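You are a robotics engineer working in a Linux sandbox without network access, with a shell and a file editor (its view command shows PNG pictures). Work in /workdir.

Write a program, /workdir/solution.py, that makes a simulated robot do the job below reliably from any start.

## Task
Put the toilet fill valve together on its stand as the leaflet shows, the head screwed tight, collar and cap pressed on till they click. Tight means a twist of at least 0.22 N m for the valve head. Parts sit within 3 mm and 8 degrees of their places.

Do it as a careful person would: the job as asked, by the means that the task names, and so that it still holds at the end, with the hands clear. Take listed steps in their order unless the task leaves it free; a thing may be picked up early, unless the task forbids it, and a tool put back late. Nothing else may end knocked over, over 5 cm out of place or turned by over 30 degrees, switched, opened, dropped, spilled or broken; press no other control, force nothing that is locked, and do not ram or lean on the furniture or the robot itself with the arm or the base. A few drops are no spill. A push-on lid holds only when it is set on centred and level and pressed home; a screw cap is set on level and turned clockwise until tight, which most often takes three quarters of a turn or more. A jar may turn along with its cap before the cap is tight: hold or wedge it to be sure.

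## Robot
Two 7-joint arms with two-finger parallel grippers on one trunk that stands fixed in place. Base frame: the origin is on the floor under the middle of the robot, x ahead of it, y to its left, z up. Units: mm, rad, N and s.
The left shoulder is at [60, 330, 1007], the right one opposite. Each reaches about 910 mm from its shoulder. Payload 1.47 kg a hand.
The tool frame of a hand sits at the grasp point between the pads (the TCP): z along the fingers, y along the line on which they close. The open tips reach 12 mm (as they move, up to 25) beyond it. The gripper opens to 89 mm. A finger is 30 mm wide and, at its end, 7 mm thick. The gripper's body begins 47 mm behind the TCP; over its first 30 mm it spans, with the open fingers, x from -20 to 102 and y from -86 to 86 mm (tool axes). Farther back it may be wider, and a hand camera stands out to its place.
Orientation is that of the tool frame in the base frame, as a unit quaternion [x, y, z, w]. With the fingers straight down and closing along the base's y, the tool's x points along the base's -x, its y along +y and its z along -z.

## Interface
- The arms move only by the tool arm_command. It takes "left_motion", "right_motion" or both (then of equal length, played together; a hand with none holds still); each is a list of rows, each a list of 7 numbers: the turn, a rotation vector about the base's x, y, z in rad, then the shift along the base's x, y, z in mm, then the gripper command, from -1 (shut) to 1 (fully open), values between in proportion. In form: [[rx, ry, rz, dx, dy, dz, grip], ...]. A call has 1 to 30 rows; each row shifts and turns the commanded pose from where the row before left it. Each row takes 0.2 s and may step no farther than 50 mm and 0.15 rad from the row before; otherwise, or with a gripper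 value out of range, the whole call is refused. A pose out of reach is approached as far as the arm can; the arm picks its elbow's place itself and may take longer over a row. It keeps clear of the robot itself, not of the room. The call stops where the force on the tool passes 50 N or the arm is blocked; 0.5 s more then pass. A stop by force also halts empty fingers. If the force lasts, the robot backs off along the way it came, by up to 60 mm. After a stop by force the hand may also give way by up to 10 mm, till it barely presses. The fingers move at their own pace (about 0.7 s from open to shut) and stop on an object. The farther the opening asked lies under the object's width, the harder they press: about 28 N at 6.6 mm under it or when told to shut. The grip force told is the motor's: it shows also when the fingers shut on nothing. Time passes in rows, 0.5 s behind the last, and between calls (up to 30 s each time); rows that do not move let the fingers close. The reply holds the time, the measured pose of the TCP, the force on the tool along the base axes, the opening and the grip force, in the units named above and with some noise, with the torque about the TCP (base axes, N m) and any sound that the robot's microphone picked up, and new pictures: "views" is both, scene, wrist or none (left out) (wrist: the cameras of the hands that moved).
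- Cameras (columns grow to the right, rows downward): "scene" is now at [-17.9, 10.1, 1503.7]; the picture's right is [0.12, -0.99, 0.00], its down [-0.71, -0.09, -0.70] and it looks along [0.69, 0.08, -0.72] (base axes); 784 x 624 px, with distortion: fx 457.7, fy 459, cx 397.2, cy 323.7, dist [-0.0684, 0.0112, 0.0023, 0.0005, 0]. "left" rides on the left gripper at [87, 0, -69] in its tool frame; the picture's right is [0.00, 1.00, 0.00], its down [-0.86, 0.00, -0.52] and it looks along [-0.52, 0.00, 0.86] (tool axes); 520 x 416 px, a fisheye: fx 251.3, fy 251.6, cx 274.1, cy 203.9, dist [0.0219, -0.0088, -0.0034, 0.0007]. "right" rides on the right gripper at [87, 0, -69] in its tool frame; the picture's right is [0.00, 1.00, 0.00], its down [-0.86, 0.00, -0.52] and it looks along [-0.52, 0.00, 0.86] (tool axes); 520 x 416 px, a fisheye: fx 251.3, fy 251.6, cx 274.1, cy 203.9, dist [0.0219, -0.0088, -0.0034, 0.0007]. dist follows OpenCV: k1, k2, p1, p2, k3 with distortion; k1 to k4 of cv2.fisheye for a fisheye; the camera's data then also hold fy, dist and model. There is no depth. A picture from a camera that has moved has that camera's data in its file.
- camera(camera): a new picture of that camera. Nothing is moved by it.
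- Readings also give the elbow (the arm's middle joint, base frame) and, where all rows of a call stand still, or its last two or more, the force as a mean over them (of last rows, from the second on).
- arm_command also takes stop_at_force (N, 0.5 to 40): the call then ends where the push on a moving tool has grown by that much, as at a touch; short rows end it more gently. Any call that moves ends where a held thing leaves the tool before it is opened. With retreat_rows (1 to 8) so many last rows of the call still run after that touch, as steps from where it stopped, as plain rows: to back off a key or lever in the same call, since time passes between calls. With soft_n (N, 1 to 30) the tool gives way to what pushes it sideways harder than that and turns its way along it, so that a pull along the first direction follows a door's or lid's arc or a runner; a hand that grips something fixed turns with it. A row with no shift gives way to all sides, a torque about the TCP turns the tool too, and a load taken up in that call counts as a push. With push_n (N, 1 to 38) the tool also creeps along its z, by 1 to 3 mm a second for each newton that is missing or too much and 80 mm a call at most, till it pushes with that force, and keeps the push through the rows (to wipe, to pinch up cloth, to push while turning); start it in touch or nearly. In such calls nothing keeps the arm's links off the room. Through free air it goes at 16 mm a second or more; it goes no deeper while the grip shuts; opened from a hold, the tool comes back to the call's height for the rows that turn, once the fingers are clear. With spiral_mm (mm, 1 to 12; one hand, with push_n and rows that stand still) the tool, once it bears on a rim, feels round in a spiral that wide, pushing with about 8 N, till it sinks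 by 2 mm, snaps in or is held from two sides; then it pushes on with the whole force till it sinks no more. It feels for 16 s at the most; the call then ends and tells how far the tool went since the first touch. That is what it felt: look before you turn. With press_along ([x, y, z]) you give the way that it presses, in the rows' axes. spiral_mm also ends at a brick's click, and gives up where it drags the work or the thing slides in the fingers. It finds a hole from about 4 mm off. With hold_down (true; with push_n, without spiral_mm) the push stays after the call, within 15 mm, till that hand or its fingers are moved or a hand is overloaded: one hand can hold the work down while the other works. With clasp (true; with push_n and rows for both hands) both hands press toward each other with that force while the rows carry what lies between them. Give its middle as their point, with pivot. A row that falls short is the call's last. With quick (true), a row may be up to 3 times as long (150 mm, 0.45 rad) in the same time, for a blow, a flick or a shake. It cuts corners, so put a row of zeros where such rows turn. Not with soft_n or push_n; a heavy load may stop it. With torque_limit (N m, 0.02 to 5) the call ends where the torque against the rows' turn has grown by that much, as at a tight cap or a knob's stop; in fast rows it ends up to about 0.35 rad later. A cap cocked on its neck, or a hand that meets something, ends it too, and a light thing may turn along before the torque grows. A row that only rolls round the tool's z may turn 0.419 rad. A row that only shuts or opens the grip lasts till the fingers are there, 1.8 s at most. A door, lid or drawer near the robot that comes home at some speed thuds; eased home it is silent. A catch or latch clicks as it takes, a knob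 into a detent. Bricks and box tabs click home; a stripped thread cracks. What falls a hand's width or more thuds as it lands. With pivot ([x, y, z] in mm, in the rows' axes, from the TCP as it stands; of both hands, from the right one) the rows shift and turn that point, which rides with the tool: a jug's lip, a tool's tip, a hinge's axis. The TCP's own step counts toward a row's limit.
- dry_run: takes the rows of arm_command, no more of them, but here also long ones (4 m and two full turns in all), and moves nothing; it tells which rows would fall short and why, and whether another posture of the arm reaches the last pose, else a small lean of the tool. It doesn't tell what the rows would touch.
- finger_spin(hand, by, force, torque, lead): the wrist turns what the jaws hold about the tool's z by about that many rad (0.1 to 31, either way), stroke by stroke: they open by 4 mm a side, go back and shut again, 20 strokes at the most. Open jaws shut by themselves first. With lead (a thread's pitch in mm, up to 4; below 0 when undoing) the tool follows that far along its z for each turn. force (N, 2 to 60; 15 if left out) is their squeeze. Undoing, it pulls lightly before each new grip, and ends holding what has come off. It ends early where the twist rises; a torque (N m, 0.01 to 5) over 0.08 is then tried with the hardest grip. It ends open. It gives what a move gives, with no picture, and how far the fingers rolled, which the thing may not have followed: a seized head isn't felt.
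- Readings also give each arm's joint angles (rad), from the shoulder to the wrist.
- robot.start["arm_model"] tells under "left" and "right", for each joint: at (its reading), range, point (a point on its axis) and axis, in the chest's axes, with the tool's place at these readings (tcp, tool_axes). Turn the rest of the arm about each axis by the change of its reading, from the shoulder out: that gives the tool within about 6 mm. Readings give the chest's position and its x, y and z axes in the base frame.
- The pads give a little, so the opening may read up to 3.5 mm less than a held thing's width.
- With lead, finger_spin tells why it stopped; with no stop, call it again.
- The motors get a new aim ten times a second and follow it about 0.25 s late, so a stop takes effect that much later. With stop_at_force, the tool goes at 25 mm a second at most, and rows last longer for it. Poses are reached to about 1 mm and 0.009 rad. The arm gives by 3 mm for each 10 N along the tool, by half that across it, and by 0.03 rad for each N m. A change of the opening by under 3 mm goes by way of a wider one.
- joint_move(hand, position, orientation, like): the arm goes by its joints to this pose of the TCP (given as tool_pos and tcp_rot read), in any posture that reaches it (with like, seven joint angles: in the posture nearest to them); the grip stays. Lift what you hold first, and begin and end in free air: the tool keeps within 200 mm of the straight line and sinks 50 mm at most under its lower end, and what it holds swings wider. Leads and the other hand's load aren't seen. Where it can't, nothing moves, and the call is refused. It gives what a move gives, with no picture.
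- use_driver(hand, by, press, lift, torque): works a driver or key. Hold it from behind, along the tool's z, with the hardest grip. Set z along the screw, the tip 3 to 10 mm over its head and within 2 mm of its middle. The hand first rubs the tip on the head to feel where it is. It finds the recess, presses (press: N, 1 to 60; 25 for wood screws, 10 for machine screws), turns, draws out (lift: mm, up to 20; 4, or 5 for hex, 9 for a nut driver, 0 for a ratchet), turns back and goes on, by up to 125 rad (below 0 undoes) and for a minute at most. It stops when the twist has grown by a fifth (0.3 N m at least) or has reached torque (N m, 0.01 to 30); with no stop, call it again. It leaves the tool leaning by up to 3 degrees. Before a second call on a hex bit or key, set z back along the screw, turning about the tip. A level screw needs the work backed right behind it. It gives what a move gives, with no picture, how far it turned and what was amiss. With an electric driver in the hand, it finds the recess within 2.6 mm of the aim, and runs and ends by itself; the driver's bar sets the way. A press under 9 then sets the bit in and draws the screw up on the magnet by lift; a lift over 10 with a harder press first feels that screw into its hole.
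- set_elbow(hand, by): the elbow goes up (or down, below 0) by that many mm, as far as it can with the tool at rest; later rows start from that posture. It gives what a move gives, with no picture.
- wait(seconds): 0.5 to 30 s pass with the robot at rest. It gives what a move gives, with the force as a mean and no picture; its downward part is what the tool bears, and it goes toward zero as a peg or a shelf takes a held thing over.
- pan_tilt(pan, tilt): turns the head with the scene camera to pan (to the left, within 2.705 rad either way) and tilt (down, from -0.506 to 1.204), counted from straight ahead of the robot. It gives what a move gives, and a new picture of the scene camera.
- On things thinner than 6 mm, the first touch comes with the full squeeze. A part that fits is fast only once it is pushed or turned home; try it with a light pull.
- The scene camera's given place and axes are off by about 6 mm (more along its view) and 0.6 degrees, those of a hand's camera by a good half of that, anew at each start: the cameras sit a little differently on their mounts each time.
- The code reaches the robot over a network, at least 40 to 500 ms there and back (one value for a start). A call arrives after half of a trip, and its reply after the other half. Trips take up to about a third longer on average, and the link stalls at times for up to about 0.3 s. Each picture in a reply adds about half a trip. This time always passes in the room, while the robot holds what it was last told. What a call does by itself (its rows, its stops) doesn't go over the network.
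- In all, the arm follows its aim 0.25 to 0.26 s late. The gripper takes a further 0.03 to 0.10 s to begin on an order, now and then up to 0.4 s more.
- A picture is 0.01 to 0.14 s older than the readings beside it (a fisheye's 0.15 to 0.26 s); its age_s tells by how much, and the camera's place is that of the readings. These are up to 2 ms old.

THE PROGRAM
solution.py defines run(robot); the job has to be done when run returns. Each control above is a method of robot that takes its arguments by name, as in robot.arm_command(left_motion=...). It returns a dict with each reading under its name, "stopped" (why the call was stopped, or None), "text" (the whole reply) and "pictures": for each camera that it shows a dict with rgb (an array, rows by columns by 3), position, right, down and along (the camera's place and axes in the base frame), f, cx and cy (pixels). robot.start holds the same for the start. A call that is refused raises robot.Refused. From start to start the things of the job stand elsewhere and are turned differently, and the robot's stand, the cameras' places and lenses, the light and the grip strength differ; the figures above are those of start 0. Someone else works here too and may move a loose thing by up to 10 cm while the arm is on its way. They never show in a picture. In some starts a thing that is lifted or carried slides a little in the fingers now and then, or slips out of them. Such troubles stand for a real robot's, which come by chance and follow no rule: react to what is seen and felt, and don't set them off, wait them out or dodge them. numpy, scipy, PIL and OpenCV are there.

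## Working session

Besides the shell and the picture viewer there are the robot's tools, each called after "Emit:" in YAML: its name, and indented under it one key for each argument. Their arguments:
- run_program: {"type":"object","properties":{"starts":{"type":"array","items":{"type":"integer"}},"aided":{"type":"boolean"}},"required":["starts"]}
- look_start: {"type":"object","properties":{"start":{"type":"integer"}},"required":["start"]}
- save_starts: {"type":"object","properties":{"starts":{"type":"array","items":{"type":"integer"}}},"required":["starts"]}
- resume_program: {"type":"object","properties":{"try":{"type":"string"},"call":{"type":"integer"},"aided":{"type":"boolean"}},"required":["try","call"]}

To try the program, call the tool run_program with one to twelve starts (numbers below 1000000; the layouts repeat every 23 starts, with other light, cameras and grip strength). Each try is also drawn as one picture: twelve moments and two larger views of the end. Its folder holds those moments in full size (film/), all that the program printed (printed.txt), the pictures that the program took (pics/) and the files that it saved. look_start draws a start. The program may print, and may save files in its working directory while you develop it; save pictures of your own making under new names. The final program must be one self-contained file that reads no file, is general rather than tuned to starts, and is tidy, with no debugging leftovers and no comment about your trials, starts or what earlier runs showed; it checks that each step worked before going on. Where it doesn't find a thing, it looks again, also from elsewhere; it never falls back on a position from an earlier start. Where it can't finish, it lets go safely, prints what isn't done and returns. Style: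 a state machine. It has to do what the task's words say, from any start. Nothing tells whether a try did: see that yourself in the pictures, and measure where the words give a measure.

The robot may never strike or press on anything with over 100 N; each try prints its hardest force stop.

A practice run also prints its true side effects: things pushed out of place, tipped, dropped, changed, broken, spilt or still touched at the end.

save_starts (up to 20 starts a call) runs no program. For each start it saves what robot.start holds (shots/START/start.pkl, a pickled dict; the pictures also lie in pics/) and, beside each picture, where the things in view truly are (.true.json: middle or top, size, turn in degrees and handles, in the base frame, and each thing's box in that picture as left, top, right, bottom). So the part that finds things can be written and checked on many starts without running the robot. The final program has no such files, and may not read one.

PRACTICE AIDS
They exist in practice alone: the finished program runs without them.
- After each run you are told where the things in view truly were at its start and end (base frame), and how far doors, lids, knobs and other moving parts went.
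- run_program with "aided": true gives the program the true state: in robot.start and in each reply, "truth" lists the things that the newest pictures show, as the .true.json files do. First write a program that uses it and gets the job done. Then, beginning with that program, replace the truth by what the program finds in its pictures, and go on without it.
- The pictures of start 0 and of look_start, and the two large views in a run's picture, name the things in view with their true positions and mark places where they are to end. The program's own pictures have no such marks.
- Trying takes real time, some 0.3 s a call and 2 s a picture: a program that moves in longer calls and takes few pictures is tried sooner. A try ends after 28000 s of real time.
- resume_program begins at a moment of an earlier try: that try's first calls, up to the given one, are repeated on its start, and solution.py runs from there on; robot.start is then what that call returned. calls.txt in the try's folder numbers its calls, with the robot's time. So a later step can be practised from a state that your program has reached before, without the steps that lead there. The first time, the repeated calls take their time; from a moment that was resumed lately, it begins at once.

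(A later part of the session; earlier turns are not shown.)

```bash
cd /workdir; cat src/f_plan.py
```

```text
# ---------------------------------------------------------------- planning

RING_TILT = 1.1     # flat enough for the hand camera to pass the tube on the way down
TILTS = {1.1: 0.0, 0.85: 0.15, 0.6: 0.5, 0.45: 0.65, 0.3: 0.75, 0.0: 1.0}      # with their costs
TAKING_TILTS = {**TILTS, -0.3: 1.2, -0.6: 2.5}                                  # for a part that has fallen over
LEAVING_TILTS = {**TAKING_TILTS, 1.35: 0.8, -0.6: 1.3, -0.85: 1.5}
ALL_ROUND = np.arange(-12, 12) * np.pi / 12
PLAY = 14           # the fingers open by this much more than a part is wide
LIFT = 45           # of the hand between two strokes on the valve head
DETOUR = 2.0        # the cost of putting a part down on its way
HIGH = 270          # above the table, a height from which the hand can go anywhere
PEEK = 38           # above its hold, the height from which the hand takes a last look at a part
CAMERA = np.array([87.0, 0.0, -69.0])       # in the tool's frame


def filled(corners, count=5):
    """Points spread over a solid with these corners."""
    return np.unique(np.linspace(corners[:, None], corners[None], count).reshape(-1, 3).round(), axis=0)


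def hand_points(width):
    """Points of the hand, in the tool's frame, at an opening."""
    half, tip = width / 2, finger_tip(width)
    knuckle = (54 + 0.37 * width, -46 - 0.28 * width)
    finger = np.r_[filled(box((-15, 15), (half, half + 7), (tip, tip - 12)), 3),
                   filled(box((-15, 15), (half, half + 13), (tip - 12, tip - 42)), 3),
                   filled(np.r_[box((-15, 15), (half + 13,), (tip - 42,)), box((-9, 9), knuckle[:1], knuckle[1:])])]
    shell = np.r_[box((-24, 24), (-48, 48), (-47,)), box((-36, 36), (-42, 42), (-150,))]
    return np.r_[finger, finger * [1, -1, 1], filled(shell, 9), filled(box((-55,), (-17, 17), (-84, -120))),
                 filled(box((72, 102), (-17, 17), (-62, -100)), 3)]


def link_balls(arm, q):
    """Middles and radii of balls that cover the arm from the elbow to the flange."""
    tcp, tool, points, axes = arm.chain.forward(q)
    along, wrist, elbow, across = tool[:, :, 2], points[:, 5], points[:, 3], axes[:, 5]
    middles = [tcp - 170 * along, tcp - 225 * along, wrist - 15 * along, wrist + 65 * across, wrist - 65 * across]
    middles += [wrist + share * (elbow - wrist) for share in (0.3, 0.55, 0.8, 1.0)]
    return np.stack(middles, 1), np.array([42, 48, 52, 45, 45, 70, 90, 100, 100])


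def grasp_offset(width, low, tilt):
    """How far a part's waist is ahead of the TCP, and its underside below it."""
    tip, sine, cosine = finger_tip(width), abs(np.sin(tilt)), np.cos(tilt)
    return np.sign(tilt) * max(0.0, tip * sine - 15 * cosine - 3), low + tip * cosine + 15 * sine


def reach_below(width, rot):
    """How far the hand reaches below its TCP."""
    return -(hand_points(width) @ rot[2]).min()


def leaning(body):
    return float(np.arccos(np.clip(body.rot[2, 2], -1, 1)))


def fallen_to(kind, body):
    """The lean at which a part comes to rest when it is let go on the table in a pose."""
    lean = leaning(body)
    if lean < kind.steady:
        return 0.0
    return kind.lying if lean < kind.lying + 0.25 and kind is not WASHER else np.pi


@dataclass
class Hold:
    """One way to come at a part or at the stand."""
    arm: Arm
    tilt: float
    azimuth: float
    width: float
    offset: tuple       # of the held part from the TCP: ahead and below
    top: float = 0      # above the table, the height that the hand comes down from
    cost: float = 0

    @classmethod
    def upright(cls, kind, arm, tilt, azimuth, top=0):
        return cls(arm, tilt, azimuth, kind.width, grasp_offset(kind.width, kind.low, tilt), top, TILTS.get(tilt, 0))

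    @property
    def rot(self):
        return attitude(self.azimuth, self.tilt)

    def tcp(self, foot):
        return foot - heading(self.azimuth) * self.offset[0] + UP * self.offset[1]


class Planner:
    """Finds ways for the hands that keep clear of the things, the other arm and the room."""

    def __init__(self, world, arms):
        self.world, self.arms = world, arms
        self.failed = []        # the holds that have been tried in vain on the present part, with its places

    def other(self, arm):
        return next(each for each in self.arms if each is not arm)

    def obstacles(self, without=(), berth=0):
        """Upright cylinders as x, y, radius, top."""
        rows = [(0, 0, 0, -1e3)]
        for kind, foot in self.world.loose().items():
            if kind is STAND and kind not in without:
                rows += [(*foot[:2], 58, foot[2] + 20), (*foot[:2], 28 + berth, foot[2] + self.world.stack_height())]
            elif kind not in without:
                height = max(kind.shape.height, 2 * kind.shape.radius * (kind in self.world.upset))
                rows.append((*foot[:2], kind.shape.radius, foot[2] + height))
        return np.array(rows)

    def beyond(self, points, corners=()):
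        """How far points lie outside the ground plan that the things and some more corners span."""
        edges = ConvexHull([*self.world.spread()[:, :2], *corners], qhull_options="QJ").equations
        return (points[..., :2] @ edges[:, :2].T + edges[:, 2]).max(-1)

    def beyond_room(self, points):
        """How far points lie outside the ground plan that the robot and the things span: it holds no wall."""
        return self.beyond(points, [arm.shoulder[:2] - [behind, 0] for arm in self.arms for behind in (0, 200)])

    def pulled_in(self, arm, place):
        """A place of the tool, drawn toward the robot as far as it takes to be near the known room."""
        places = place - np.outer(np.arange(0, 300, 10), heading(bearing(-arm.shoulder * [1, 0.5, 0], place)))
        return places[np.argmax(self.beyond_room(places) < 45)]

    def inside_room(self, arm, q):
        """How well elbow and wrist keep to the known room in each posture."""
        return 25 - self.beyond_room(arm.chain.forward(q)[2][:, [3, 5]]).max(1)

    def gaps(self, arm, q, width, obstacles, load=None):
        """The least gap between the arm and the things, the table or the other arm, in each posture."""
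        tcp, tool, _, _ = arm.chain.forward(q)
        hand = hand_points(width)
        if load is not None:
            hand = np.r_[hand, load.world(box(*[np.array([-0.8, 0.8]) * load.shape.radius] * 2, (0, load.shape.height)))]
        balls, radii = link_balls(arm, q)
        points = np.concatenate([hand @ tool.transpose(0, 2, 1) + tcp[:, None], balls], 1)
        sizes = np.r_[np.zeros(len(hand)), radii]
        beside = apart(points[:, :, None], obstacles) - obstacles[:, 2]
        above = points[:, :, 2:] - obstacles[:, 3]
        gaps = np.hypot(np.maximum(beside, 0), np.maximum(above, 0)) + np.minimum(np.maximum(beside, above), 0)
        other = self.other(arm)
        idle, idle_radii = link_balls(other, other.idle[None])
        idle, idle_radii = np.r_[idle[0], [3 * idle[0, 0] - 2 * idle[0, 1]]], np.r_[idle_radii, 105]
        to_other = np.linalg.norm(points[:, :, None] - idle, axis=3) - idle_radii
        to_table = (balls[..., 2] - radii).min(1) - self.world.table + 5
        return np.minimum((np.minimum(gaps.min(2), to_other.min(2)) - sizes).min(1), to_table)

    def clearance(self, arm, q, width, obstacles):
        """The gaps of these postures, but less where the arm reaches out into the unknown room."""
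        to_room = self.inside_room(arm, q)
        return np.minimum(self.gaps(arm, q, width, obstacles), np.where(to_room > 0, np.inf, 18 + to_room))

    def rate(self, ways, foot, without):
        """Those of one arm's holds that can be had at a place, with their costs; the cheapest first."""
        arm, width = ways[0].arm, ways[0].width + PLAY
        rots, lows = np.array([way.rot for way in ways]), np.array([way.tcp(foot) for way in ways])
        highs = np.array([at_height(place, self.world.table + way.top) for way, place in zip(ways, lows)])
        q, easy = arm.chain.inverse(np.r_[lows, highs], np.r_[rots, rots])
        low, high = np.split(q, 2)
        swerves = np.abs([(way.azimuth - bearing(arm.shoulder, foot) + np.pi) % (2 * np.pi) - np.pi for way in ways])
        bent = (low[:, 5] * high[:, 5] > 0) & (np.minimum(abs(low[:, 5]), abs(high[:, 5])) > 0.25)
        obstacles = self.obstacles(without)
        gaps = np.minimum(*np.split(self.clearance(arm, q, width, obstacles), 2))
        sight = np.linspace(lows + rots @ CAMERA + UP * PEEK, foot + UP * 10, 12)[:-1, :, None]
        blind = ((apart(sight, obstacles) < obstacles[:, 2]) & (sight[..., 2] < obstacles[:, 3])).any((0, 2))
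        failures = sum(np.linalg.norm(rotvec(rots @ hold.rot.T), axis=1) < 0.35
                       for hold, place in self.failed if hold.arm is arm and apart(place, foot) < 25)
        strain = np.maximum(abs(low[:, 3] - 2), abs(high[:, 3] - 2)) - 0.8
        outreach = self.beyond_room(lows + rots @ CAMERA) - 40
        already = (apart(lows, arm.aim) < 30) & (np.linalg.norm(rotvec(rots @ arm.aim_rot.T), axis=1) < 0.14)
        costs = (np.maximum([16 - gaps, 5 - gaps, strain, outreach], 0).T @ [0.25, 2, 3, 0.04] + 3 * (blind + failures) - 0.8 * already
                 + 3 * np.minimum(swerves, 0.6 + swerves / 4) * [0.3 + max(way.tilt, 0) for way in ways])
        good = np.all(np.split(easy, 2), 0) & (bent | (swerves < 0.01)) & (gaps > 1)
        rated = [replace(way, cost=way.cost + cost) for way, cost, usable in zip(ways, costs, good) if usable]
        return sorted(rated, key=lambda way: way.cost)

    def holds(self, kind, foot, arm, tilts, without, top):
        """For each tilt, the best way for an arm to hold an upright part with its foot at a place."""
        ways = [Hold.upright(kind, arm, tilt, bearing(arm.shoulder, foot) + swerve, top)
                for tilt in tilts for swerve in np.arange(-6, 7) * (0.15 if tilt > 0.4 else 0.25)]
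        return {way.tilt: way for way in self.rate(ways, foot, without)[::-1]}

    def picks(self, kind, foot):
        for top in (200, 120):
            ways = {(arm, tilt): way for arm in self.arms for tilt, way in self.holds(kind, foot, arm, TILTS, [kind], top).items()}
            if ways:
                break
        return ways

    def fittings(self, kind):
        seat = self.world.where(STAND) + UP * kind.rest
        tilts = (RING_TILT,) if kind.ring else tuple(TILTS)
        return {(arm, tilt): way for arm in self.arms if arm.calibrated
                for tilt, way in self.holds(kind, seat, arm, tilts, [kind, STAND], HIGH - 15).items()}

    def fitting(self, kind):
        """The best hold on a part that is on the stand."""
        ways = self.fittings(kind).values()
        if not ways:
            raise Trouble("the stand is out of reach")
        return min(ways, key=lambda way: way.cost + 0.5 * way.arm.parked)

    @staticmethod
    def pair(takes, gives):
        """The cheapest two holds with the same arm and tilt: (cost, take, give)."""
        pairs = [(takes[key].cost + gives[key].cost + 0.5 * key[0].parked, takes[key], gives[key]) for key in takes if key in gives]
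        return min(pairs, key=lambda pair: pair[0], default=(np.inf, None, None))

    def room_at(self, kind, spots):
        """The gap between a part, if it stood there, and the other things."""
        others = self.obstacles([kind])
        return (apart(spots[..., None, :], others) - others[:, 2]).min(-1) - kind.shape.radius

    def free_spots(self, kind, near):
        """Empty places among the things, where the table must be; roomy ones near a place first."""
        feet = self.world.spread()[:, :2]
        spots = box(*[np.arange(low, high, 20) for low, high in zip(feet.min(0), feet.max(0))], [self.world.table])
        gaps, depths = self.room_at(kind, spots), -self.beyond(spots)
        good = (depths > 0) & (gaps > 25)
        order = np.argsort((apart(spots, near) - 3 * np.minimum(gaps, 70) - 2 * np.minimum(depths, 50))[good])
        return spots[good][order]

    def delivery(self, kind):
        """Holds that take an upright part to the stand, or to a spot from where that is easier; or None."""
        takes, gives = self.picks(kind, self.world.where(kind)), self.fittings(kind)
        least, *way = *self.pair(takes, gives), None
        for spot in self.free_spots(kind, self.world.where(kind))[:120:2] if takes and gives else ():
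            if least < DETOUR + 2 + sum(min(hold.cost for hold in holds.values()) for holds in (takes, gives)):
                break
            there = self.picks(kind, spot)
            cost, take, give = self.pair(takes, there)
            cost += DETOUR + self.pair(there, gives)[0]
            if cost < least:
                least, way = cost, (take, give, spot)
        return way if least < np.inf else None

    def leavings(self, kind, arm, width, load, tilt, origin):
        """Holds at a tilt and free spots, handy and near its origin, for putting down what an arm holds."""
        body = load.within(0, attitude(0, tilt).T)
        offset = body.world(UP * kind.waist)[0], max(-body.lowest(), reach_below(width, attitude(0, tilt)) + 2)
        near = origin - heading(bearing(arm.shoulder, origin)) * max(apart(arm.shoulder, origin) - 580, 0)
        for spot in self.free_spots(kind, near)[:120:12]:
            ways = [Hold(arm, tilt, bearing(arm.shoulder, spot) + swerve, width, offset, 130) for swerve in ALL_ROUND]
            yield from ((way, spot) for way in self.rate(ways, spot, [kind])[::3] if way.cost < 6)

    def fallen_picks(self, kind, body, cramped):
        """The holds on a part that has fallen over: one for each arm, tilt and way that it then sits in the hand.

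        Where it is cramped, the fingers may come from any side, with less play and with their edges.
        """
        waist, axis, best = body.world(UP * kind.waist), body.rot[:, 2], {}
        width = 2 * apart(body.world(kind.shape.rim_lines()[0]), waist).max() - 5 if cramped else 2 * kind.shape.radius - 1
        offsets = {tilt: np.array(grasp_offset(width, max(2, waist[2] - body.lowest() - 10), tilt)) for tilt in TAKING_TILTS}
        along = bearing((0, 0), axis) + box((0, np.pi), (0, 0.12, -0.12), [0]).sum(1)
        for arm, (top, extra) in product(self.arms, ((200, 0), (120, 1))):
            ways = [Hold(arm, tilt, azimuth, width, offsets[tilt] + [shift, 0], top,
                         cost + extra + 0.5 * arm.parked + 12 * abs(attitude(azimuth, 0)[:, 1] @ axis) + 0.3 * abs(shift))
                    for tilt, cost in TAKING_TILTS.items() for shift in ((0, 7, -7) if cramped else (0,))
                    for azimuth in (bearing(arm.shoulder, waist) + ALL_ROUND if cramped or abs(axis[2]) > 0.9 else along)]
            for way in self.rate(ways, at_height(waist, body.lowest()), [kind]):
                key = arm, way.tilt, heading(way.azimuth) @ axis > 0.5
                best[key] = min(best.get(key, way), way, key=lambda each: each.cost)
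        return list(best.values())

    def tumbles(self, kind, body, final):
        """Ways to take a fallen part up and put it down turned: (take, give, spot, how it comes to rest); the best first."""
        if final and leaning(body) - kind.steady > max(TAKING_TILTS) - min(LEAVING_TILTS):
            return
        place, options = at_height(body.world(UP * kind.waist), body.lowest()), []
        takes = self.fallen_picks(kind, body, False) or ([] if final else self.fallen_picks(kind, body, True))
        for take, (tilt, cost) in product(takes, LEAVING_TILTS.items()):
            load = body.within(take.tcp(place), take.rot)
            left = load.within(0, attitude(0, tilt).T)
            fall, lean = max(left.lowest() + reach_below(take.width, attitude(0, tilt)), 0), fallen_to(kind, left)
            cost += take.cost + fall / 10 + (4 + 4 * lean + 3 * abs(leaning(left) - lean) if lean else 2 * leaning(left) / kind.steady)
            if not (final and lean):
                options.append((cost, take, load, tilt, lean))
        for _, take, load, tilt, lean in sorted(options, key=lambda option: option[0])[:12]:
            for give, spot in islice(self.leavings(kind, take.arm, take.width, load, tilt, place), 8):
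                yield take, give, spot, kind.resting(spot, lean, bearing((0, 0), give.rot @ load.rot[:, 2]))

    def righting(self, kind):
        """Holds and a spot that stand a fallen part up, or leave it so that the next move can; or None."""
        fallback = None
        for *way, after in islice(self.tumbles(kind, self.world.body(kind), False), 40):
            if leaning(after) == 0 or next(self.tumbles(kind, after, True), None):
                return way
            fallback = fallback or way
        return fallback

    def outermost(self, arm):
        """The place among the things that lies farthest out on this arm's side."""
        return max(self.world.spread(), key=lambda foot: bearing(arm.shoulder, foot) * arm.shoulder[1])

    def parking(self, arm):
        """A pose out of the other arm's way, as high and as far back as the elbow has room for."""
        azimuth = bearing(arm.shoulder, self.outermost(arm))
        poses = [(arm.shoulder + heading(azimuth) * 420 + UP * up, attitude(azimuth, tilt))
                 for up, tilt in ((250, 0.6), (195, 0.35), (145, 0))]
        roomy = self.inside_room(arm, arm.chain.inverse(*zip(*poses))[0]) > 0
        return poses[np.argmax(roomy) if roomy.any() else -1]

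    def lookout(self, arm, share, tilt):
        """A pose from which the hand camera sees the table, some share of the way from the middle to the arm's side."""
        target = self.world.middle() + share * (self.outermost(arm) - self.world.middle())
        azimuth, reach = bearing(arm.shoulder, target), np.clip(apart(arm.shoulder, target) - 120, 480, 620)
        return at_height(arm.shoulder + heading(azimuth) * reach, self.world.table + HIGH), attitude(azimuth, tilt)

    def stand_views(self, arm):
        """Poses within reach from which the hand camera sees the stand from different sides."""
        top = self.world.where(STAND) + UP * self.world.stack_height()
        radial = bearing(arm.shoulder, top)
        poses = [(top - heading(radial + swerve) * back + UP * up, attitude(radial + swerve, tilt))
                 for swerve, tilt, back, up in ((0, 0.4, 120, 70), (0.8, 0.4, 100, 70), (-0.8, 0.4, 100, 70),
                                                (-0.45, 1.0, 60, 55), (0.45, 1.0, 60, 55), (0, 1.1, 40, 45))]
        q, easy = arm.chain.inverse(*zip(*poses))
        good = easy & (self.clearance(arm, q, arm.width, self.obstacles()) > 18)
        return [pose for pose, usable in zip(poses, good) if usable]

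    def viewpoint(self, hold, kind, sides=(0,)):
        """A pose short of the stand, or to its side if that is better over the table, to see it past a held part."""
        arm, over = hold.arm, hold.tcp(self.world.where(STAND) + UP * (kind.entry + 20))
        places, rots, costs = [], [], []
        for distance, side in product((100, 85, 70, 55, 40), sides):
            spin = turn(UP * distance * np.sin(side) / apart(arm.shoulder, over))
            places.append(arm.shoulder + spin @ (over - heading(hold.azimuth) * distance * np.cos(side) - arm.shoulder))
            rots.append(spin @ hold.rot)
            costs.append(self.beyond(places[-1]) + 0.4 * apart(places[-1], arm.aim) - 10 * distance)
        q, easy = arm.chain.inverse(places, rots)
        best = np.argmin(costs + 1e4 * ~(easy & (self.clearance(arm, q, 89, self.obstacles()) > 18)))
        return places[best], rots[best]

    def stroke(self):
        """The hold on the valve head that leaves the widest turn to both sides, and that turn."""
        foot = self.world.where(STAND) + UP * HEAD.rest
        obstacles, swerves, options = self.obstacles([STAND]), np.arange(-15, 16) * 0.1, []
        for arm, tilt in product(self.arms, (0.0, 0.15, 0.3, 0.45, 0.6, 0.75)):
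            hold = Hold.upright(HEAD, arm, tilt, bearing(arm.shoulder, foot))
            rots, good = [turn(UP * swerve) @ hold.rot for swerve in swerves], True
            for lift in (0, LIFT):
                q, easy = arm.chain.inverse([hold.tcp(foot) + UP * lift] * len(rots), rots)
                good &= easy & (q[:, 3] > 0.7) & (q[:, 5] > 0.3) & (self.clearance(arm, q, HEAD.width + PLAY, obstacles) > 10)
            reach = np.abs(swerves[~good]).min(initial=1.6) - 0.1
            if arm.calibrated and reach > 0.15:
                options.append((reach - tilt - 0.1 * arm.parked, hold, reach))
        if not options:
            raise Trouble("the valve head is out of reach for turning")
        return max(options, key=lambda option: option[0])[1:]

    def ladder(self, arm, place, rot, floor):
        """For each of a row of levels from a floor up, the nearest place within reach in line with a place, and the posture there."""
        levels = np.maximum(self.world.table + np.arange(60, HIGH + 100, 30), floor)
        places = np.array([at_height(place, level) for level in (*levels, place[2])])
        q, easy = arm.chain.inverse(places, [rot] * len(places))
        easy[-1] = True
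        rungs = (abs(places[:, 2] - levels[:, None]) + 1e4 * ~easy).argmin(1)
        return zip(places[rungs], q[rungs])

    def way(self, arm, place, rot):
        """A start near the tool and an end near a place, between which the arm can swing: low, but clear.

        An empty hand gives the stand a wide berth, in case it has been moved. A part is carried close over the table.
        """
        berth, floor = (90, place[2]) if arm.load is None else (10, min(place[2], arm.aim[2]))
        obstacles, goal = np.r_[self.obstacles(berth=berth), [(0, 0, 1e4, self.world.table)]], arm.chain.inverse(place, rot)[0]
        options = []
        starts = self.ladder(arm, self.pulled_in(arm, arm.aim), arm.aim_rot, arm.aim[2])
        for (start, first), (end, last) in zip(starts, self.ladder(arm, self.pulled_in(arm, place), rot, floor)):
            path = np.linspace(arm.joints if np.array_equal(start, arm.aim) else first, last, 16)[1:]
            if end[2] < place[2] - 1:
                if np.abs(last - goal)[0, [4, 6]].max() > 0.5:
                    continue
                path = np.r_[path, np.linspace(last, goal[0], 5)]
            gap = self.gaps(arm, path, arm.width, obstacles, arm.load).min()
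            if gap > 18:
                return start, end
            options.append((gap, start, end, path))
        _, start, end, path = max(options, key=lambda option: option[0])
        if self.gaps(arm, path, arm.width, self.obstacles(), arm.load).min() < 2:
            raise Trouble(f"no free way for the {arm.side} arm")
        return start, end
```

```bash
cd /workdir; cat src/d_things.py src/e_world.py
```

```text
# ---------------------------------------------------------------- the things of the job

YAWS = np.arange(16) * np.pi / 8
AXES = np.array([UP, -UP, *map(heading, YAWS)])     # the ways that a loose part's top may point


@dataclass(eq=False)
class Kind:
    """What a thing looks like and, for a part, how it is held and where it goes."""
    name: str
    shape: Shape
    colour: tuple       # log brightness, red over green and blue over green, against the table
    face: tuple         # inner radius, outer radius and height of the face that shows from above
    width: float = 0    # between the pads
    low: float = 0      # the fingers' lowest corner, above the foot
    entry: float = 0    # height of the foot above the table where the part meets the stack
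    rest: float = 0     # where it comes to rest by itself
    seat: float = 0     # where it is home
    fixing: str = ""
    waist: float = 0    # height of its widest stretch, where it is held once it has fallen over
    lying: float = np.pi / 2    # its lean when it lies on its side
    steady: float = 0.6         # a lean from which it surely falls back on its foot
    teeth: int = 0              # round the bore at its foot
    painted: float = 0          # the height from which on it has its colour
    reversible: bool = False    # whether both of its ends are alike

    @property
    def ring(self):
        return self.entry - self.rest > 50

    @property
    def face_points(self):
        inner, outer, height = self.face
        return np.array([heading(a) * r + UP * height for a in np.arange(0, 6.2, 0.4) for r in np.linspace(inner, outer, 3)])

    def colour_height(self, lean):
        """How high above the table its colour shows when it rests at a lean."""
        return {0: self.face[2], np.pi: self.shape.height - self.painted}.get(lean, 1.4 * self.shape.radius)

    def resting(self, place, lean=0.0, yaw=0.0):
        """The thing on the table with its waist over a place, its top leaning toward yaw."""
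        rot = turn(UP * yaw) @ turn([0, lean, 0])
        sunk = Body(self.shape, place - rot[:, 2] * self.waist, rot)
        return Body(self.shape, sunk.foot + UP * (place[2] - sunk.lowest()), rot)


STAND = Kind("stand",
             Shape([(0, 0), (58, 0), (58, 13), (54, 20), (11.8, 20), (11.8, 165), (7.2, 165), (7.2, 141), (0, 141)],
                   [(58, 0), (58, 13.2), (11.9, 165), (7.2, 165)]),
             (-0.62, -0.17, 0.15), (30, 54, 20))
HOLDER = Kind("filter holder", Shape([(0, 0), (31, 0), (31, 17), (0, 17)], []), (-0.35, 0.23, -0.37), (9, 21, 17))
WASHER = Kind("cone washer",
              Shape([(12.5, 0), (22, 0), (22, 6.5), (16.5, 14), (12.5, 14)],
                    [(21.8, 0), (21.8, 6.5), (12.5, 14), (12.5, 0)]),
              (-1.25, 0.01, 0.0), (13, 21, 10), width=43, low=2, entry=165, rest=20, seat=20, waist=4, steady=1.3)
COLLAR = Kind("lock collar",
              Shape([(12.3, 0), (19.5, 0), (19.5, 16), (12.3, 16)], [(19.5, 16), (12.2, 16), (19.5, 0), (12.2, 0)]),
              (0.17, -0.01, 0.01), (13.5, 18.5, 16), width=38.5, low=2.5, entry=165, rest=37, seat=35, fixing="click",
              waist=8, steady=0.8, teeth=18)
CUP = Kind("float cup",
           Shape([(13, 0), (27.4, 0), (27.4, 49.6), (15, 50), (13, 48)], [(27.4, 49.6), (12.9, 48), (27.4, 0), (13, 0)]),
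           (-0.27, 0.22, -0.72), (16, 26, 50), width=54, low=20, entry=165, rest=51, seat=51, waist=25, steady=0.5,
           reversible=True)
FILTER = Kind("inlet filter",
              Shape([(0, 0), (6.3, 0), (6.3, 20), (10.2, 20), (10.2, 29), (0, 29)], [(10.2, 28.7), (10, 20), (6, 0)]),
              (-0.44, -0.52, 0.07), (0, 8.5, 29), width=20.4, low=21.5, entry=165, rest=145, seat=145,
              waist=24.5, lying=1.38, steady=0.1, painted=20)
HEAD = Kind("valve head",
            Shape([(0, 18), (12.3, 18), (12.3, 0), (22, 0), (22, 20), (23.5, 23), (18.5, 28), (18.8, 34), (15, 34), (15, 28), (0, 28)],
                  [(23.5, 23), (18.8, 33.7), (15, 33.7), (22, 0), (2.9, 28.3), (12.3, 0)]),
            (-0.57, -0.04, 0.09), (0, 20, 29), width=46, low=8, entry=165, rest=158, seat=152, fixing="screw",
            waist=16, lying=1.5, steady=0.5)
SEAL = Kind("valve seal",
            Shape([(0, 0), (14, 0), (14, 2.5), (6, 2.5), (6, 17), (0, 17)], [(13.9, 2), (5.6, 16), (13.9, 0)]),
            (-1.09, 0.84, -0.10), (0, 11.5, 4), width=12.6, low=7.5, entry=186, rest=180, seat=180,
            waist=1.5, lying=2.11, steady=0.8)
CAP = Kind("valve cap",
           Shape([(0, 22), (20.3, 22), (20.3, 0), (23.7, 0), (23.7, 24.5), (14, 27), (0, 28)], [(23.6, 24.5), (23.8, 0), (20.3, 0)]),
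           (-0.61, 0.30, 0.53), (0, 21, 26), width=47.5, low=8, entry=186, rest=177, seat=176, fixing="click", waist=12)
PARTS = (WASHER, COLLAR, CUP, FILTER, HEAD, SEAL, CAP)     # in the leaflet's order
THINGS = (STAND, *PARTS, HOLDER)
CELL = 2.5


def annulus(inner, outer):
    steps = np.arange(-int(outer / CELL) - 1, int(outer / CELL) + 2) * CELL
    radii = np.hypot(steps[:, None], steps)
    kernel = np.clip((outer - radii) / CELL + 0.5, 0, 1) * np.clip((radii - inner) / CELL + 0.5 + (inner == 0), 0, 1)
    return (kernel / kernel.sum()).astype(np.float32)


class Colours:
    """A picture's colours as they differ from the table's, which is sampled at the given places."""

    def __init__(self, view, table_places):
        log = np.log(view.image + 8)
        tone = np.dstack([log.mean(2), log[..., 0] - log[..., 1], log[..., 2] - log[..., 1]])
        pixels = view.project(table_places)
        samples = pick_pixels(tone, pixels)[pick_pixels(view.free, pixels) > 0.99]
        if len(samples) < 30:
            samples = tone[::16, ::16][view.free[::16, ::16] > 0]
        near = np.linalg.norm((samples[:, None] - samples[::5]) / [0.15, 0.03, 0.03], axis=2) < 1
        tone -= np.median(samples[near[:, near.sum(0).argmax()]], 0)
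        plain = (np.abs(tone[..., 1:]) < 0.05).all(2) & (np.abs(tone[..., 0] + 0.1) < 0.35)
        weight = plain * view.free
        light = cv2.blur(weight * tone[..., 0], (61, 61)) / (cv2.blur(weight, (61, 61)) + 0.02)
        tone[..., 0] -= np.minimum(light, 0.08)
        self.view, self.shade, self.table = view, tone[..., 0].copy(), weight * (np.abs(tone[..., 0] + 0.1) < 0.18)
        odds = {kind: self.odds(tone, kind.colour) for kind in THINGS}
        total = sum(odds.values()) + sum(self.odds(tone, (shade, 0, 0)) for shade in (-0.03, -0.25, -0.5)) + 0.01
        self.likeness = {kind: (odds[kind] / total * view.free).astype(np.float32) for kind in THINGS}
        self.likeness[COLLAR] = self.paleness(tone, int(26 * view.focal[0] / max(view.place[2] - table_places[0, 2], 120)))

    def paleness(self, tone, width):
        """Where something of the table's hue and less than a width across is brighter than the table round it."""
        ground = cv2.morphologyEx(self.shade, cv2.MORPH_OPEN, cv2.getStructuringElement(cv2.MORPH_ELLIPSE, (width, width)))
        hue = np.exp(-0.5 * (np.linalg.norm(tone[..., 1:], axis=2) / 0.07) ** 4)
        return np.clip((self.shade - np.maximum(ground, -0.05) - 0.04) / 0.08, 0, 1) * hue * self.view.free

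    @staticmethod
    def odds(tone, colour):
        vivid = np.hypot(*colour[1:])
        spread = [0.03 + 0.2 * abs(colour[0]) + 0.2 * vivid, 0.03 + 0.17 * vivid, 0.03 + 0.17 * vivid]
        misfit = (tone - np.float32(colour)) / np.float32(spread)
        return np.exp(-0.5 * np.einsum("ijk,ijk->ij", misfit, misfit))

    def shares(self, kind, foot):
        """How much plain table shows where this thing's face would be, and how much of that is in view."""
        pixels = self.view.project(foot + kind.face_points)
        table = pick_pixels(self.table, pixels) * (1 - pick_pixels(self.likeness[kind], pixels))
        return table.mean(), pick_pixels(self.view.free, pixels).mean()

    def shown(self, kind, body, others):
        """How much the visible part of a body's face has the colour of its kind."""
        points = body.world(kind.face_points)
        pixels = self.view.project(points)
        seen = pick_pixels(self.view.free, pixels) > 0.99
        for other in others:
            seen &= ~other.hides(points, self.view.place)
        return np.sum(pick_pixels(self.likeness[kind], pixels) * seen) / max(seen.sum(), 10)

    def overlap(self, kind, body):
        """How well a body covers the patch that has its kind's colour, from 0 to 1."""
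        view, middle = self.view, body.world(UP * kind.waist)
        size, way = np.hypot(body.shape.radius, body.shape.height / 2) + 8, unit(middle - view.place)
        across, steps = unit(np.cross(way, view.axes[1])), np.linspace(-1.2, 1.2, 36) * size
        backdrop = box(steps, steps, [size]) @ np.array([across, np.cross(way, across), way]) + middle
        like, free = (pick_pixels(image, view.project(backdrop)) for image in (self.likeness[kind], view.free))
        covered = (body.screen(backdrop, view.place) >= kind.painted) * free
        return np.minimum(like, covered).sum() / (np.maximum(like, covered).sum() + 1)

    def spots(self, kind, feet, upright):
        """Where on a grid of places this kind of thing shows: (score, foot)."""
        inner, outer, height = kind.face
        pixels = self.view.project(feet + UP * height)
        like, table, free = (pick_pixels(image, pixels) for image in (self.likeness[kind], self.table, self.view.free))
        around = annulus(kind.shape.radius + 6, kind.shape.radius + 20)
        seen = np.maximum(cv2.filter2D(free, -1, around), 0.5)
        score = cv2.filter2D(like, -1, annulus(inner, outer))
        if not upright:
            shade, whole = pick_pixels(self.shade, pixels), annulus(0, kind.shape.radius + 6)
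            variance = cv2.filter2D(shade ** 2, -1, whole) - cv2.filter2D(shade, -1, whole) ** 2
            disc, rim = (cv2.filter2D(like, -1, annulus(*band)) for band in ((0, outer), (0.7 * outer, 1.15 * outer)))
            score = np.max([score, disc, rim], 0) * np.clip(variance / 0.003, 0, 1)
            table = np.maximum(table, pick_pixels(self.likeness[STAND], pixels))
        score -= cv2.filter2D(like, -1, around) / seen
        score *= np.clip(cv2.filter2D(table, -1, around) / seen / 0.6, 0.2, 1)
        peaks = (score > (0.15 if upright else 0.08)) & (score == cv2.dilate(score, np.ones((13, 13))))
        return list(zip(score[peaks].tolist(), feet[peaks]))

# ---------------------------------------------------------------- where things are

@dataclass(eq=False)
class Guess:
    """A place where a thing may be, and how it rests there."""
    foot: np.ndarray
    evidence: float
    votes: np.ndarray = field(default_factory=lambda: 0.02 * AXES @ UP)     # for each way that its top may point
    lean: float = 0.0
    yaw: float = 0.0
    trust: float = 1.0      # less after each time that the place was tried in vain

    def confirm(self, score):
        """Adds a sighting; weak ones, however many, never make a thing certain."""
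        score *= self.trust
        self.evidence = max(self.evidence, min(self.evidence + score, max(score, 6 * score ** 2), 2.0))

    def weigh(self, stances, eye):
        """Adds a picture's scores for the ways it may rest; a near picture counts for more."""
        weight = min((200 / np.linalg.norm(eye - self.foot)) ** 2, 2)
        self.votes = self.votes * (1 - weight / 4) + weight * np.array([stance[0] for stance in stances])
        _, self.foot, self.lean, self.yaw = stances[self.votes.argmax()]


class World:
    """What is known of the table, the loose things on it and the stack on the stand."""

    def __init__(self, pan):
        self.table = 740.0      # a usual table, until the hand cameras have measured it
        self.ahead = pan
        self.guesses = {kind: [] for kind in THINGS}
        self.vacated = []       # where parts stood before they were touched
        self.stack = {}         # the parts on the stand, with the heights of their feet
        self.upset = {}         # the parts that may have fallen over, with the places where they were last known

    def best(self, kind):
        return max(self.guesses[kind], key=lambda guess: guess.evidence, default=None)

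    def where(self, kind, evidence=0.4):
        best = self.best(kind)
        return self.grounded(kind, best.foot) if best and best.evidence > evidence else None

    def grounded(self, kind, places):
        """The places below these where a thing comes to rest: on the table or, after a fall, on the stand's base."""
        _, outer, height = STAND.face
        on_base = kind in self.upset and apart(places, self.middle()) < outer
        return places * [1, 1, 0] + np.multiply.outer(self.table + height * on_base, UP)

    def body(self, kind):
        return kind.resting(self.where(kind), self.best(kind).lean, self.best(kind).yaw)

    def loose(self):
        places = {kind: self.where(kind, 0.25) for kind in THINGS if kind not in self.stack}
        return {kind: foot for kind, foot in places.items() if foot is not None}

    def spread(self):
        """Places on the table where things were set out, and so have room round them."""
        return np.array([self.middle(), *(foot for kind, foot in self.loose().items() if kind not in self.upset), *self.vacated])

    def note(self, kind, foot):
        self.guesses[kind] = [] if foot is None else [Guess(foot, 1.5)]

    def disturb(self, kind, place):
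        """Notes that a part may fall over at a place."""
        if kind not in self.upset and self.where(kind) is not None:
            self.vacated.append(self.where(kind))
        self.upset[kind] = at_height(place, self.table)

    def expect(self, kind, body):
        """Notes a part that is let go over the table, where it may fall either way."""
        self.disturb(kind, body.foot)
        self.guesses[kind] = [Guess(body.world(UP * kind.waist), 1.5, 0.25 * AXES @ body.rot[:, 2])]

    def doubt(self, kind):
        """Drops the best guess at where a thing is."""
        if best := self.best(kind):
            best.evidence, best.trust = 0, best.trust * 0.75

    def middle(self):
        stand = self.where(STAND, 0.25)
        return heading(self.ahead) * 700 + UP * self.table if stand is None else stand

    def taken(self, kind, place, margin):
        """Whether another thing is known to stand at a place."""
        return any(apart(place, foot) < other.shape.radius + margin for other, foot in self.loose().items() if other is not kind)

    def stack_bodies(self, foot):
        return [Body(STAND.shape, foot)] + [Body(kind.shape, foot + UP * height) for kind, height in self.stack.items()]

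    def stack_height(self):
        return max([STAND.shape.height] + [height + kind.shape.height for kind, height in self.stack.items()])

    def colours(self, view):
        around = bearing((0, 0), self.middle()) + np.linspace(-0.45, 0.45, 30)
        return Colours(view, np.array([heading(a) * d + UP * self.table for a in around for d in range(580, 800, 18)]))

    def observe(self, view, kinds, held=(), rough=False):
        """Weighs a picture's evidence on where these things are, and tells which of them it shows.

        A rough picture only adds hints.
        """
        colours, shown = self.colours(view), []
        for kind in kinds:
            guesses, sightings = self.guesses[kind], self.sightings(colours, kind, held)
            seen_again = []
            for score, foot, stances in sightings:
                near = [guess for guess in guesses if apart(guess.foot, foot) < (40 if rough else 25 if stances else 14)]
                if not near:
                    near = [Guess(foot, 0.0)]
                    guesses += near
                if not rough and score > min(0.35, near[0].evidence / 2) and near[0] not in seen_again:
                    near[0].foot = foot
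                    if stances:
                        near[0].weigh(stances, view.place)
                near[0].confirm(score * (0.6 if rough else 1))
                seen_again.append(near[0])
            if rough:
                continue
            best = max([sighting[0] for sighting in sightings], default=0)
            for guess in guesses:
                if guess not in seen_again:
                    table, free = colours.shares(kind, self.grounded(kind, guess.foot))
                    if table > 0.8:
                        guess.evidence = 0
                    elif free > 0.8 and best > 0.4:
                        guess.evidence = min(guess.evidence, best / 2)
            guesses[:] = [guess for guess in guesses if guess.evidence > 0 or guess.trust < 1]
            if self.best(kind) in seen_again:
                shown.append(kind)
        return shown

    def sightings(self, colours, kind, held):
        """Places with a thing's colour, scored by how well its outline fits: (score, foot, an upset part's stances)."""
        steps = np.arange(-600, 600, CELL)
        feet = self.grounded(kind, box(steps, steps, [0]).reshape(len(steps), -1, 3) + self.middle())
        spots = colours.spots(kind, feet, kind not in self.upset)
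        found = (self.fallen_sightings if kind in self.upset else self.upright_sightings)(colours, kind, spots, held)
        return sorted((sighting for sighting in found if sighting[0] > 0.12), key=lambda sighting: -sighting[0])

    def upright_sightings(self, colours, kind, spots, held):
        for score, foot in sorted(spots, key=lambda spot: -spot[0])[:4]:
            if kind is STAND:
                foot, support = locate(colours.view, self.stack_bodies(foot), held, 12)
                yield score * np.sqrt(support), foot, None
            elif kind is not HOLDER:
                foot, support = locate(colours.view, [Body(kind.shape, foot)], held, 5)
                yield score * support, foot, None
            elif not self.taken(kind, foot, 20):
                yield score, foot, None

    def fallen_sightings(self, colours, kind, spots, held):
        """A part that fell is rarely far off, and may be where it is expected even if its colour hardly shows."""
        spots = [(np.sqrt(score) * (0.6 + 0.4 * np.exp(-(apart(foot, self.upset[kind]) / 200) ** 2)), foot) for score, foot in spots]
        found, expected = [], self.where(kind)
        for score, foot in sorted(spots, key=lambda spot: -spot[0])[:6]:
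            ray = foot + UP * kind.face[2] - colours.view.place
            stances = score_stances(colours, kind, foot, at_height(ray, 0) / ray[2], held)
            found.append(self.judged(kind, score, stances))
        if expected is not None and not any(score > 0.4 and apart(foot, expected) < 10 for score, foot, _ in found):
            found.append(self.judged(kind, 0.6, score_stances(colours, kind, expected, np.zeros(3), held)))
        return found

    def judged(self, kind, score, stances):
        fit, foot, _, _ = max(stances, key=lambda stance: stance[0])
        chance = 0.9 - 5 / kind.shape.radius        # the outline of a small part never fits as well
        doubtful = foot[2] < self.table + 1 and self.taken(kind, foot, -8)
        return score * np.clip((fit - chance) / 0.8, 0, 1) * (0.5 if doubtful else 1), foot, stances

    def height_on_stand(self, view, kind, low, high):
        """How high, between two heights, a part sits on the stand if it shows there; refines the stand's place too."""
        colours, foot = self.colours(view), self.where(STAND)

        def bodies(shift, height):
            stack = {**self.stack, kind: height}
            return [Body(each.shape, foot + shift + UP * z) for each, z in {STAND: 0, **stack}.items()]

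        shift = best_shift(view, bodies(0, low)[:-1], bodies(0, low)[-1:], 6)
        scores = {}
        for height in np.arange(low, high + 0.1, 1.5):
            *below, part = bodies(shift, height)
            scores[height] = colours.shown(kind, part, below) * edge_score(view, part, below)
        height = max(scores, key=scores.get)
        if scores[height] < (0.12 if high - low < 6 else 0.27):
            return None
        values, _ = fit_outlines(lambda v: [(view, bodies(shift + [*v[:2], 0], height + v[2]))], [3, 3, 1.5])
        self.note(STAND, foot + shift + [*values[:2], 0])
        return float(np.clip(height + values[2], low, high))


def locate(view, bodies, others, reach):
    """Slides upright bodies together over the table till their outlines fit; gives the first one's foot."""
    def moved(shift):
        return [Body(body.shape, body.foot + shift, body.rot) for body in bodies]

    rough = best_shift(view, bodies, others, reach)
    fine, support = fit_outlines(lambda v: [(view, moved(rough + [*v, 0]))], [4, 4], others)
    return bodies[0].foot + rough + [*fine, 0], support


def score_stances(colours, kind, near, parallax, others):
    """For each way that a part's top may point, its best fit near a place: (score, place, lean, yaw).

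    The place is off by the parallax for each mm by which the part's colour shows higher than when it is upright.
    """
    view = colours.view

    def scored(place, lean, yaw):
        body = kind.resting(place, lean, yaw)
        score = edge_length(view, body, others) + colours.overlap(kind, body)
        if kind.teeth:
            score += 0.6 * ripple(view, body, kind.teeth) - 0.15 * (lean == np.pi)
        if kind.reversible and body.rot[:, 2] @ near < 0:
            score -= 1      # its end that is up, or away from the robot, counts as its top
        return score, place, lean, yaw

    def refined(_, place, lean, yaw):
        v, _ = fit_outlines(lambda v: [(view, [kind.resting(place + [*v[:2], 0], lean, yaw + v[2])])], [4, 4, 0.25], others)
        return scored(place + [*v[:2], 0], lean, yaw + v[2])

    poses = [(0.0, 0.0), (np.pi, 0.0)] + [(kind.lying, yaw) for yaw in YAWS]
    starts = [near + parallax * (kind.colour_height(lean) - kind.face[2]) for lean, _ in poses]
    stances = [scored(start + best_shift(view, [kind.resting(start, *pose)], others, 12), *pose) for start, pose in zip(starts, poses)]
    likely = [0, 1, *2 + np.argsort([-stance[0] for stance in stances[2:]])[:4]]
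    if max(stance[0] for stance in stances) < 0.4:
        return stances
    return [refined(*stance) if index in likely else stance for index, stance in enumerate(stances)]


def fit_held(view, body, hinge):
    """Where a held part is in the picture: it may have shifted, and pivoted about the line between the pads."""
    def posed(v):
        rot = turn(hinge * v[3])
        middle = body.world(UP * body.shape.height / 2)
        return Body(body.shape, middle + v[:3] + rot @ (body.foot - middle), rot @ body.rot)

    rough = np.r_[best_shift(view, [body], (), 3), 0]
    fine, support = fit_outlines(lambda v: [(view, [posed(rough + v)])], [1.5, 1.5, 0.5, 0.004])
    return posed(rough + fine), support


def trace(view, foot, bodies_at, reach):
    """Points on the stack's rims, from its foot, and the pixels where a picture shows them."""
    near, _ = locate(view, bodies_at(foot), (), reach)

    def posed(v):
        rot = turn([v[3], v[4], 0])
        return [Body(body.shape, near + v[:3] + rot @ (body.foot - near), rot) for body in bodies_at(near)]

    bodies = posed(fit_outlines(lambda v: [(view, posed(v))], [6, 6, 8, 0.02, 0.02])[0])
    outlines = [body.outline(view, [b for b in bodies if b is not body])[0] for body in bodies]
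    points = np.concatenate([plain.world(points) for plain, points in zip(bodies_at(np.zeros(3)), outlines)])
    return points, view.project(np.concatenate([body.world(points) for body, points in zip(bodies, outlines)]))


def calibrate(views, foot, bodies_at, table_slack):
    """A hand camera's true mount and the stand's foot, from pictures of the stand; also the misfit in pixels."""
    def misses(v):
        for view in views:
            view.remount(v[:6])
        return [(view.project(points + foot + v[6:]) - pixels).ravel() / np.sqrt(len(points))
                for view, (points, pixels) in zip(views, traces)]

    def weighed(v):
        return np.concatenate([2.5 * miss / (1 + miss @ miss) ** 0.25 for miss in misses(v)] + [v / slack])

    slack, values = np.array([0.007] * 3 + [3.5, 3.5, 6, 30, 30, table_slack]), np.zeros(9)
    for reach in (14, 6, 3):
        traces = [trace(view, foot + values[6:], bodies_at, reach) for view in views]
        values = least_squares(weighed, values, x_scale=slack).x
        misfit = np.linalg.norm(np.concatenate(misses(values))) / np.sqrt(len(views))
    return values[:6], foot + values[6:], misfit
```

```bash
cd /workdir; cat devrun.py brief.sh calls.sh last.sh stub.py ed.py; ls runs/037*; ls runs | tail -20
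```

```text
"""development wrapper: logs, saves views and job states; not part of the final program"""
import sys,pickle,io,time,zlib,os,traceback
sys.path.insert(0,'/workdir')
import valve
from valve import *
np.set_printoptions(precision=2,suppress=True,linewidth=220)
KINDS={k.name:k for k in THINGS}; SHAPES={k.name:k.shape for k in THINGS}
TN={'stand':'valve stand'}
class Spy:
    def __init__(s,robot):
        s.r=robot; s.start=robot.start; s.Refused=robot.Refused; s.n=0; s.truth={}; s.fresh={}; s.t=0; s.verbose=True; s.side=None
        s.see(robot.start)
    def see(s,rep):
        if rep.get('truth') is not None and rep.get('pictures'):
            s.fresh={t['name']:t for t in rep['truth']}
            for n,t in s.fresh.items():
                o=s.truth.get(n)
                if o and np.linalg.norm(np.subtract(o['centre'],t['centre'])[:2])>4 and t['centre'][2]<790 or o and n=='valve stand' and apart(o['centre'],t['centre'])>4: print('      [truth] moved',n,o['centre'],'->',t['centre'],'tilt',t['tilt'])
            s.truth.update(s.fresh)
    def __getattr__(s,name):
        f=getattr(s.r,name)
        def g(**kw):
            s.n+=1
            try: rep=f(**kw)
            except s.Refused as e: print('   REFUSED',name,e); raise
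            s.t=rep.get('time',s.t); s.see(rep); s.last=rep
            side=kw.get('hand') or ('left' if 'left_motion' in kw else 'right' if 'right_motion' in kw else None)
            side=s.side=side or getattr(s,'side',None)
            heard=[l for l in rep['text'].split('\n') if l.startswith('heard')]
            if side and side+'_tool_pos' in rep and (s.verbose or rep['stopped'] or heard):
                rows=np.array(kw.get(side+'_motion',[[0]*7]))
                opt={k:v for k,v in kw.items() if k in('stop_at_force','torque_limit','views')}
                print(f"    #{s.n} {s.t:.0f} {side[0]} {name[:1]} d={rows[:,3:6].sum(0).round(1)} r={rows[:,2].sum():.2f} p={rep[side+'_tool_pos']} F={rep.get(side+'_mean force',rep[side+'_force'])} Tz={rep[side+'_wrist_torque'][2]} w={rep[side+'_grip_width']}",*opt.values(),*heard,('STOP '+rep['stopped'][:70]) if rep['stopped'] else '', rep[side+'_joint angles'] if name[0]=='j' else '')
            return rep
        return g
class P(pickle.Pickler):
    def persistent_id(s,o):
        if isinstance(o,Kind): return ('k',o.name)
        if isinstance(o,Shape): return ('s',[n for n,x in SHAPES.items() if x is o][0])
        if isinstance(o,Spy): return ('r',)
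        if isinstance(o,dict) and 'pictures' in o: return ('d',{k:v for k,v in o.items() if k not in('pictures','truth','arm_model')})
class U(pickle.Unpickler):
    spy=None
    def persistent_load(s,i): return KINDS[i[1]] if i[0]=='k' else SHAPES[i[1]] if i[0]=='s' else i[1] if i[0]=='d' else s.spy
def dumps(o): b=io.BytesIO(); P(b).dump(o); return b.getvalue()
def loads(b,spy=None): u=U(io.BytesIO(b)); u.spy=spy; return u.load()
def err(spy,kind,foot,rot=None):
    t=spy.fresh.get(TN.get(kind.name,kind.name))
    if t is None or foot is None: return ''
    c=foot+(np.eye(3) if rot is None else rot)[:,2]*kind.shape.height/2
    return f"err={(c-t['centre']).round(1)} tilt={t['tilt']}"
def instrument(spy,job,log):
    look=Arm.look
    def look2(arm):
        v=look(arm); pic=dict(spy.last['pictures'][arm.side]); pic['rgb']=cv2.imencode('.png',pic['rgb'])[1]
        log['views'].append(dict(n=spy.n,state=log['now'],pic=pic,side=arm.side,job=dumps(job),truth=spy.fresh)); return v
    Arm.look=look2
    obs=World.observe
    def obs2(w,view,kinds,*a,**k):
        r=obs(w,view,kinds,*a,**k)
        def d(kk):
            b=w.best(kk); t=spy.truth.get(TN.get(kk.name,kk.name))
            if b is None: return f"{kk.name.split()[-1]}:-"
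            return f"{kk.name.split()[-1]}{'*' if kk in r else ''}:{b.evidence:.1f}/"+(f"{apart(b.foot,t['centre']):.0f}" if t else f"{b.foot[0]:.0f},{b.foot[1]:.0f}")
        print('   observe',' '.join(d(kk) for kk in kinds)); return r
    World.observe=obs2
    def wrap(owner,name,fmt):
        if not hasattr(owner,name): return
        f=getattr(owner,name)
        def g(*a,**k):
            r=f(*a,**k); print('  ',name,fmt(r,*a)); return r
        setattr(owner,name,g)
    wrap(valve,'calibrate',lambda r,*a:f"{len(a[0])} views mount={(r[0]*[57.3,57.3,57.3,1,1,1]).round(2)} foot={r[1]} misfit={r[2]:.2f} "+err(spy,STAND,r[1]))
    wrap(valve,'fit_held',lambda r,v,b,*a:f"shift={r[0].foot-b.foot} lean={np.degrees(np.arccos(min(1,r[0].rot[2,2]))):.1f} support={r[1]:.2f} "+err(spy,job.part,r[0].foot,r[0].rot))
    wrap(World,'height_on_stand',lambda r,w,v,k,*a:f"{k.name} {r} stand "+err(spy,STAND,w.where(STAND))+f" true={spy.fresh.get(k.name)}")
    wrap(Job,'plan',lambda r,j:f"{j.part.name} {j.take.arm.side} tilt={j.take.tilt} az={j.take.azimuth:.2f}->{j.give.azimuth:.2f} cost={j.take.cost:.1f}+{j.give.cost:.1f} spot={j.spot}")
    wrap(Planner,'stroke',lambda r,p:f"{r[0].arm.side} tilt={r[0].tilt} sweep={r[1]:.1f}")
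    loc=valve.locate
    def loc2(view,bodies,others,reach):
        r=loc(view,bodies,others,reach)
        if sys._getframe(1).f_code.co_name not in('sightings',): print(f"   locate shift={r[0]-bodies[0].foot} support={r[1]:.2f}",err(spy,STAND,r[0]))
        return r
    valve.locate=loc2
def drive(robot,resume=None,verbose=True,until=None,state=None,script=None):
    import importlib
    spy=Spy(robot); spy.verbose=verbose; log=dict(views=[],states={},now='')
    if resume:
        old=pickle.load(open(f'/workdir/runs/{resume[0]}/log.pkl','rb')); name,blob=old['states'][resume[1]]
        job=loads(blob,spy); spy.n=resume[1]; st=getattr(job,state or name)
    else: job=Job(spy); st=job.begin
    instrument(spy,job,log); t0=time.time()
    real=sys.stdout; sys.stdout=open('log.txt','w')
    try:
        if script: spy.state=st; script(job,spy); st=None
        while st:
            log['now']=st.__name__; log['states'][spy.n]=log['states'].get(spy.n) or (st.__name__,dumps(job))
            print(f"== {st.__name__} [{job.todo[0].name if job.todo else ''}] call {spy.n} t={spy.t:.0f} real={time.time()-t0:.0f} cpu={time.process_time():.0f}")
            if until and until(job,st.__name__): break
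            st=job.step(st) if hasattr(job,'step') else st()
    except Exception: traceback.print_exc(file=sys.stdout)
    finally:
        pickle.dump(log,open('log.pkl','wb')); sys.stdout.close(); sys.stdout=real
        L=open('log.txt').read().split('\n')
        from collections import Counter
        print(dict(Counter(l[:60] for l in L if l.startswith(('Setback','Trace','Not done','The fill')))))
# brief.sh RUN [width]: states and notes, no moves
d=$(ls -d /workdir/runs/$1 | tail -1); f=$d/log.txt; [ -f $f ] || f=$d/printed.txt
grep -v '^    #' $f | sed 's/ real=.*//; s/true={.name.: .[a-z ]*., .centre.: /true=/; s/, .size.*tilt.:/ tilt/; s/, .foot_top_z.*//' | cut -c1-${2:-150}
# calls.sh RUN from to: all lines between two calls
d=$(ls -d /workdir/runs/$1 | tail -1); f=$d/log.txt; [ -f $f ] || f=$d/printed.txt
awk -v a=$2 -v b=$3 '/^    #/{n=substr($1,2)+0} n>=a&&n<=b' $f | sed 's/STOP stopped in row/STOP/; s/(.* hand): the force on the tool changed.*//; s/ r=0.00//; s/ r=-0.00//; s/ real=.*//; s/true={.name.: .[a-z ]*., .centre.: /true=/; s/, .size.*tilt.:/ tilt/; s/, .foot_top_z.*//; s/  */ /g' | cut -c1-${4:-150}
# last.sh RUN: setbacks of each try in a batch
for d in /workdir/runs/$1_*; do echo "## $(basename $d)"; awk '/^== /{st=$2" "$3" "$4" #"$6} /^Setback|^Trace|^Not done|REFUSED/{print "  ",st,substr($0,1,110)} /\[truth\] moved/{print "     ",$0}' $d/log.txt | head -${2:-30}; done
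import sys; sys.path.insert(0,'/workdir')
import devrun
def run(robot): devrun.drive(robot)
def sub(p,*pairs):
    s=open(p).read()
    for a,b in pairs:
        assert s.count(a)==1,(p,a,s.count(a))
        s=s.replace(a,b)
    open(p,'w').write(s)
def between(p,a,b,new):
    s=open(p).read(); i=s.index(a); j=s.index(b,i) if b else len(s); open(p,'w').write(s[:i]+new+s[j:])
A,B,C,D,E,F,G=('/workdir/src/'+n+'.py' for n in 'a_base b_arm c_view d_things e_world f_plan g_job'.split())
runs/037_start50:
calls.txt
film
film.png
log.pkl
log.txt
pics
printed.txt
solution.py

runs/037_start52:
calls.txt
film
film.png
log.pkl
log.txt
pics
printed.txt
solution.py

runs/037_start55:
calls.txt
film
film.png
log.pkl
log.txt
pics
printed.txt
solution.py

runs/037_start57:
calls.txt
film
film.png
log.pkl
log.txt
pics
printed.txt
solution.py

runs/037_start58:
calls.txt
film
film.png
log.pkl
log.txt
pics
printed.txt
solution.py

runs/037_start60:
calls.txt
film
film.png
log.pkl
log.txt
pics
printed.txt
solution.py

runs/037_start61:
calls.txt
film
film.png
log.pkl
log.txt
pics
printed.txt
solution.py

runs/037_start62:
calls.txt
film
film.png
log.pkl
log.txt
pics
printed.txt
solution.py

runs/037_start64:
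calls.txt
film
film.png
log.pkl
log.txt
pics
printed.txt
solution.py

runs/037_start65:
calls.txt
film
film.png
log.pkl
log.txt
pics
printed.txt
solution.py

runs/037_start67:
calls.txt
film
film.png
log.pkl
log.txt
pics
printed.txt
solution.py

runs/037_start68:
calls.txt
film
film.png
log.pkl
log.txt
pics
printed.txt
solution.py
035_start4
035_start5
035_start7
035_start9
036_start116
036_start120
036_start122
036_start128
037_start50
037_start52
037_start55
037_start57
037_start58
037_start60
037_start61
037_start62
037_start64
037_start65
037_start67
037_start68
```

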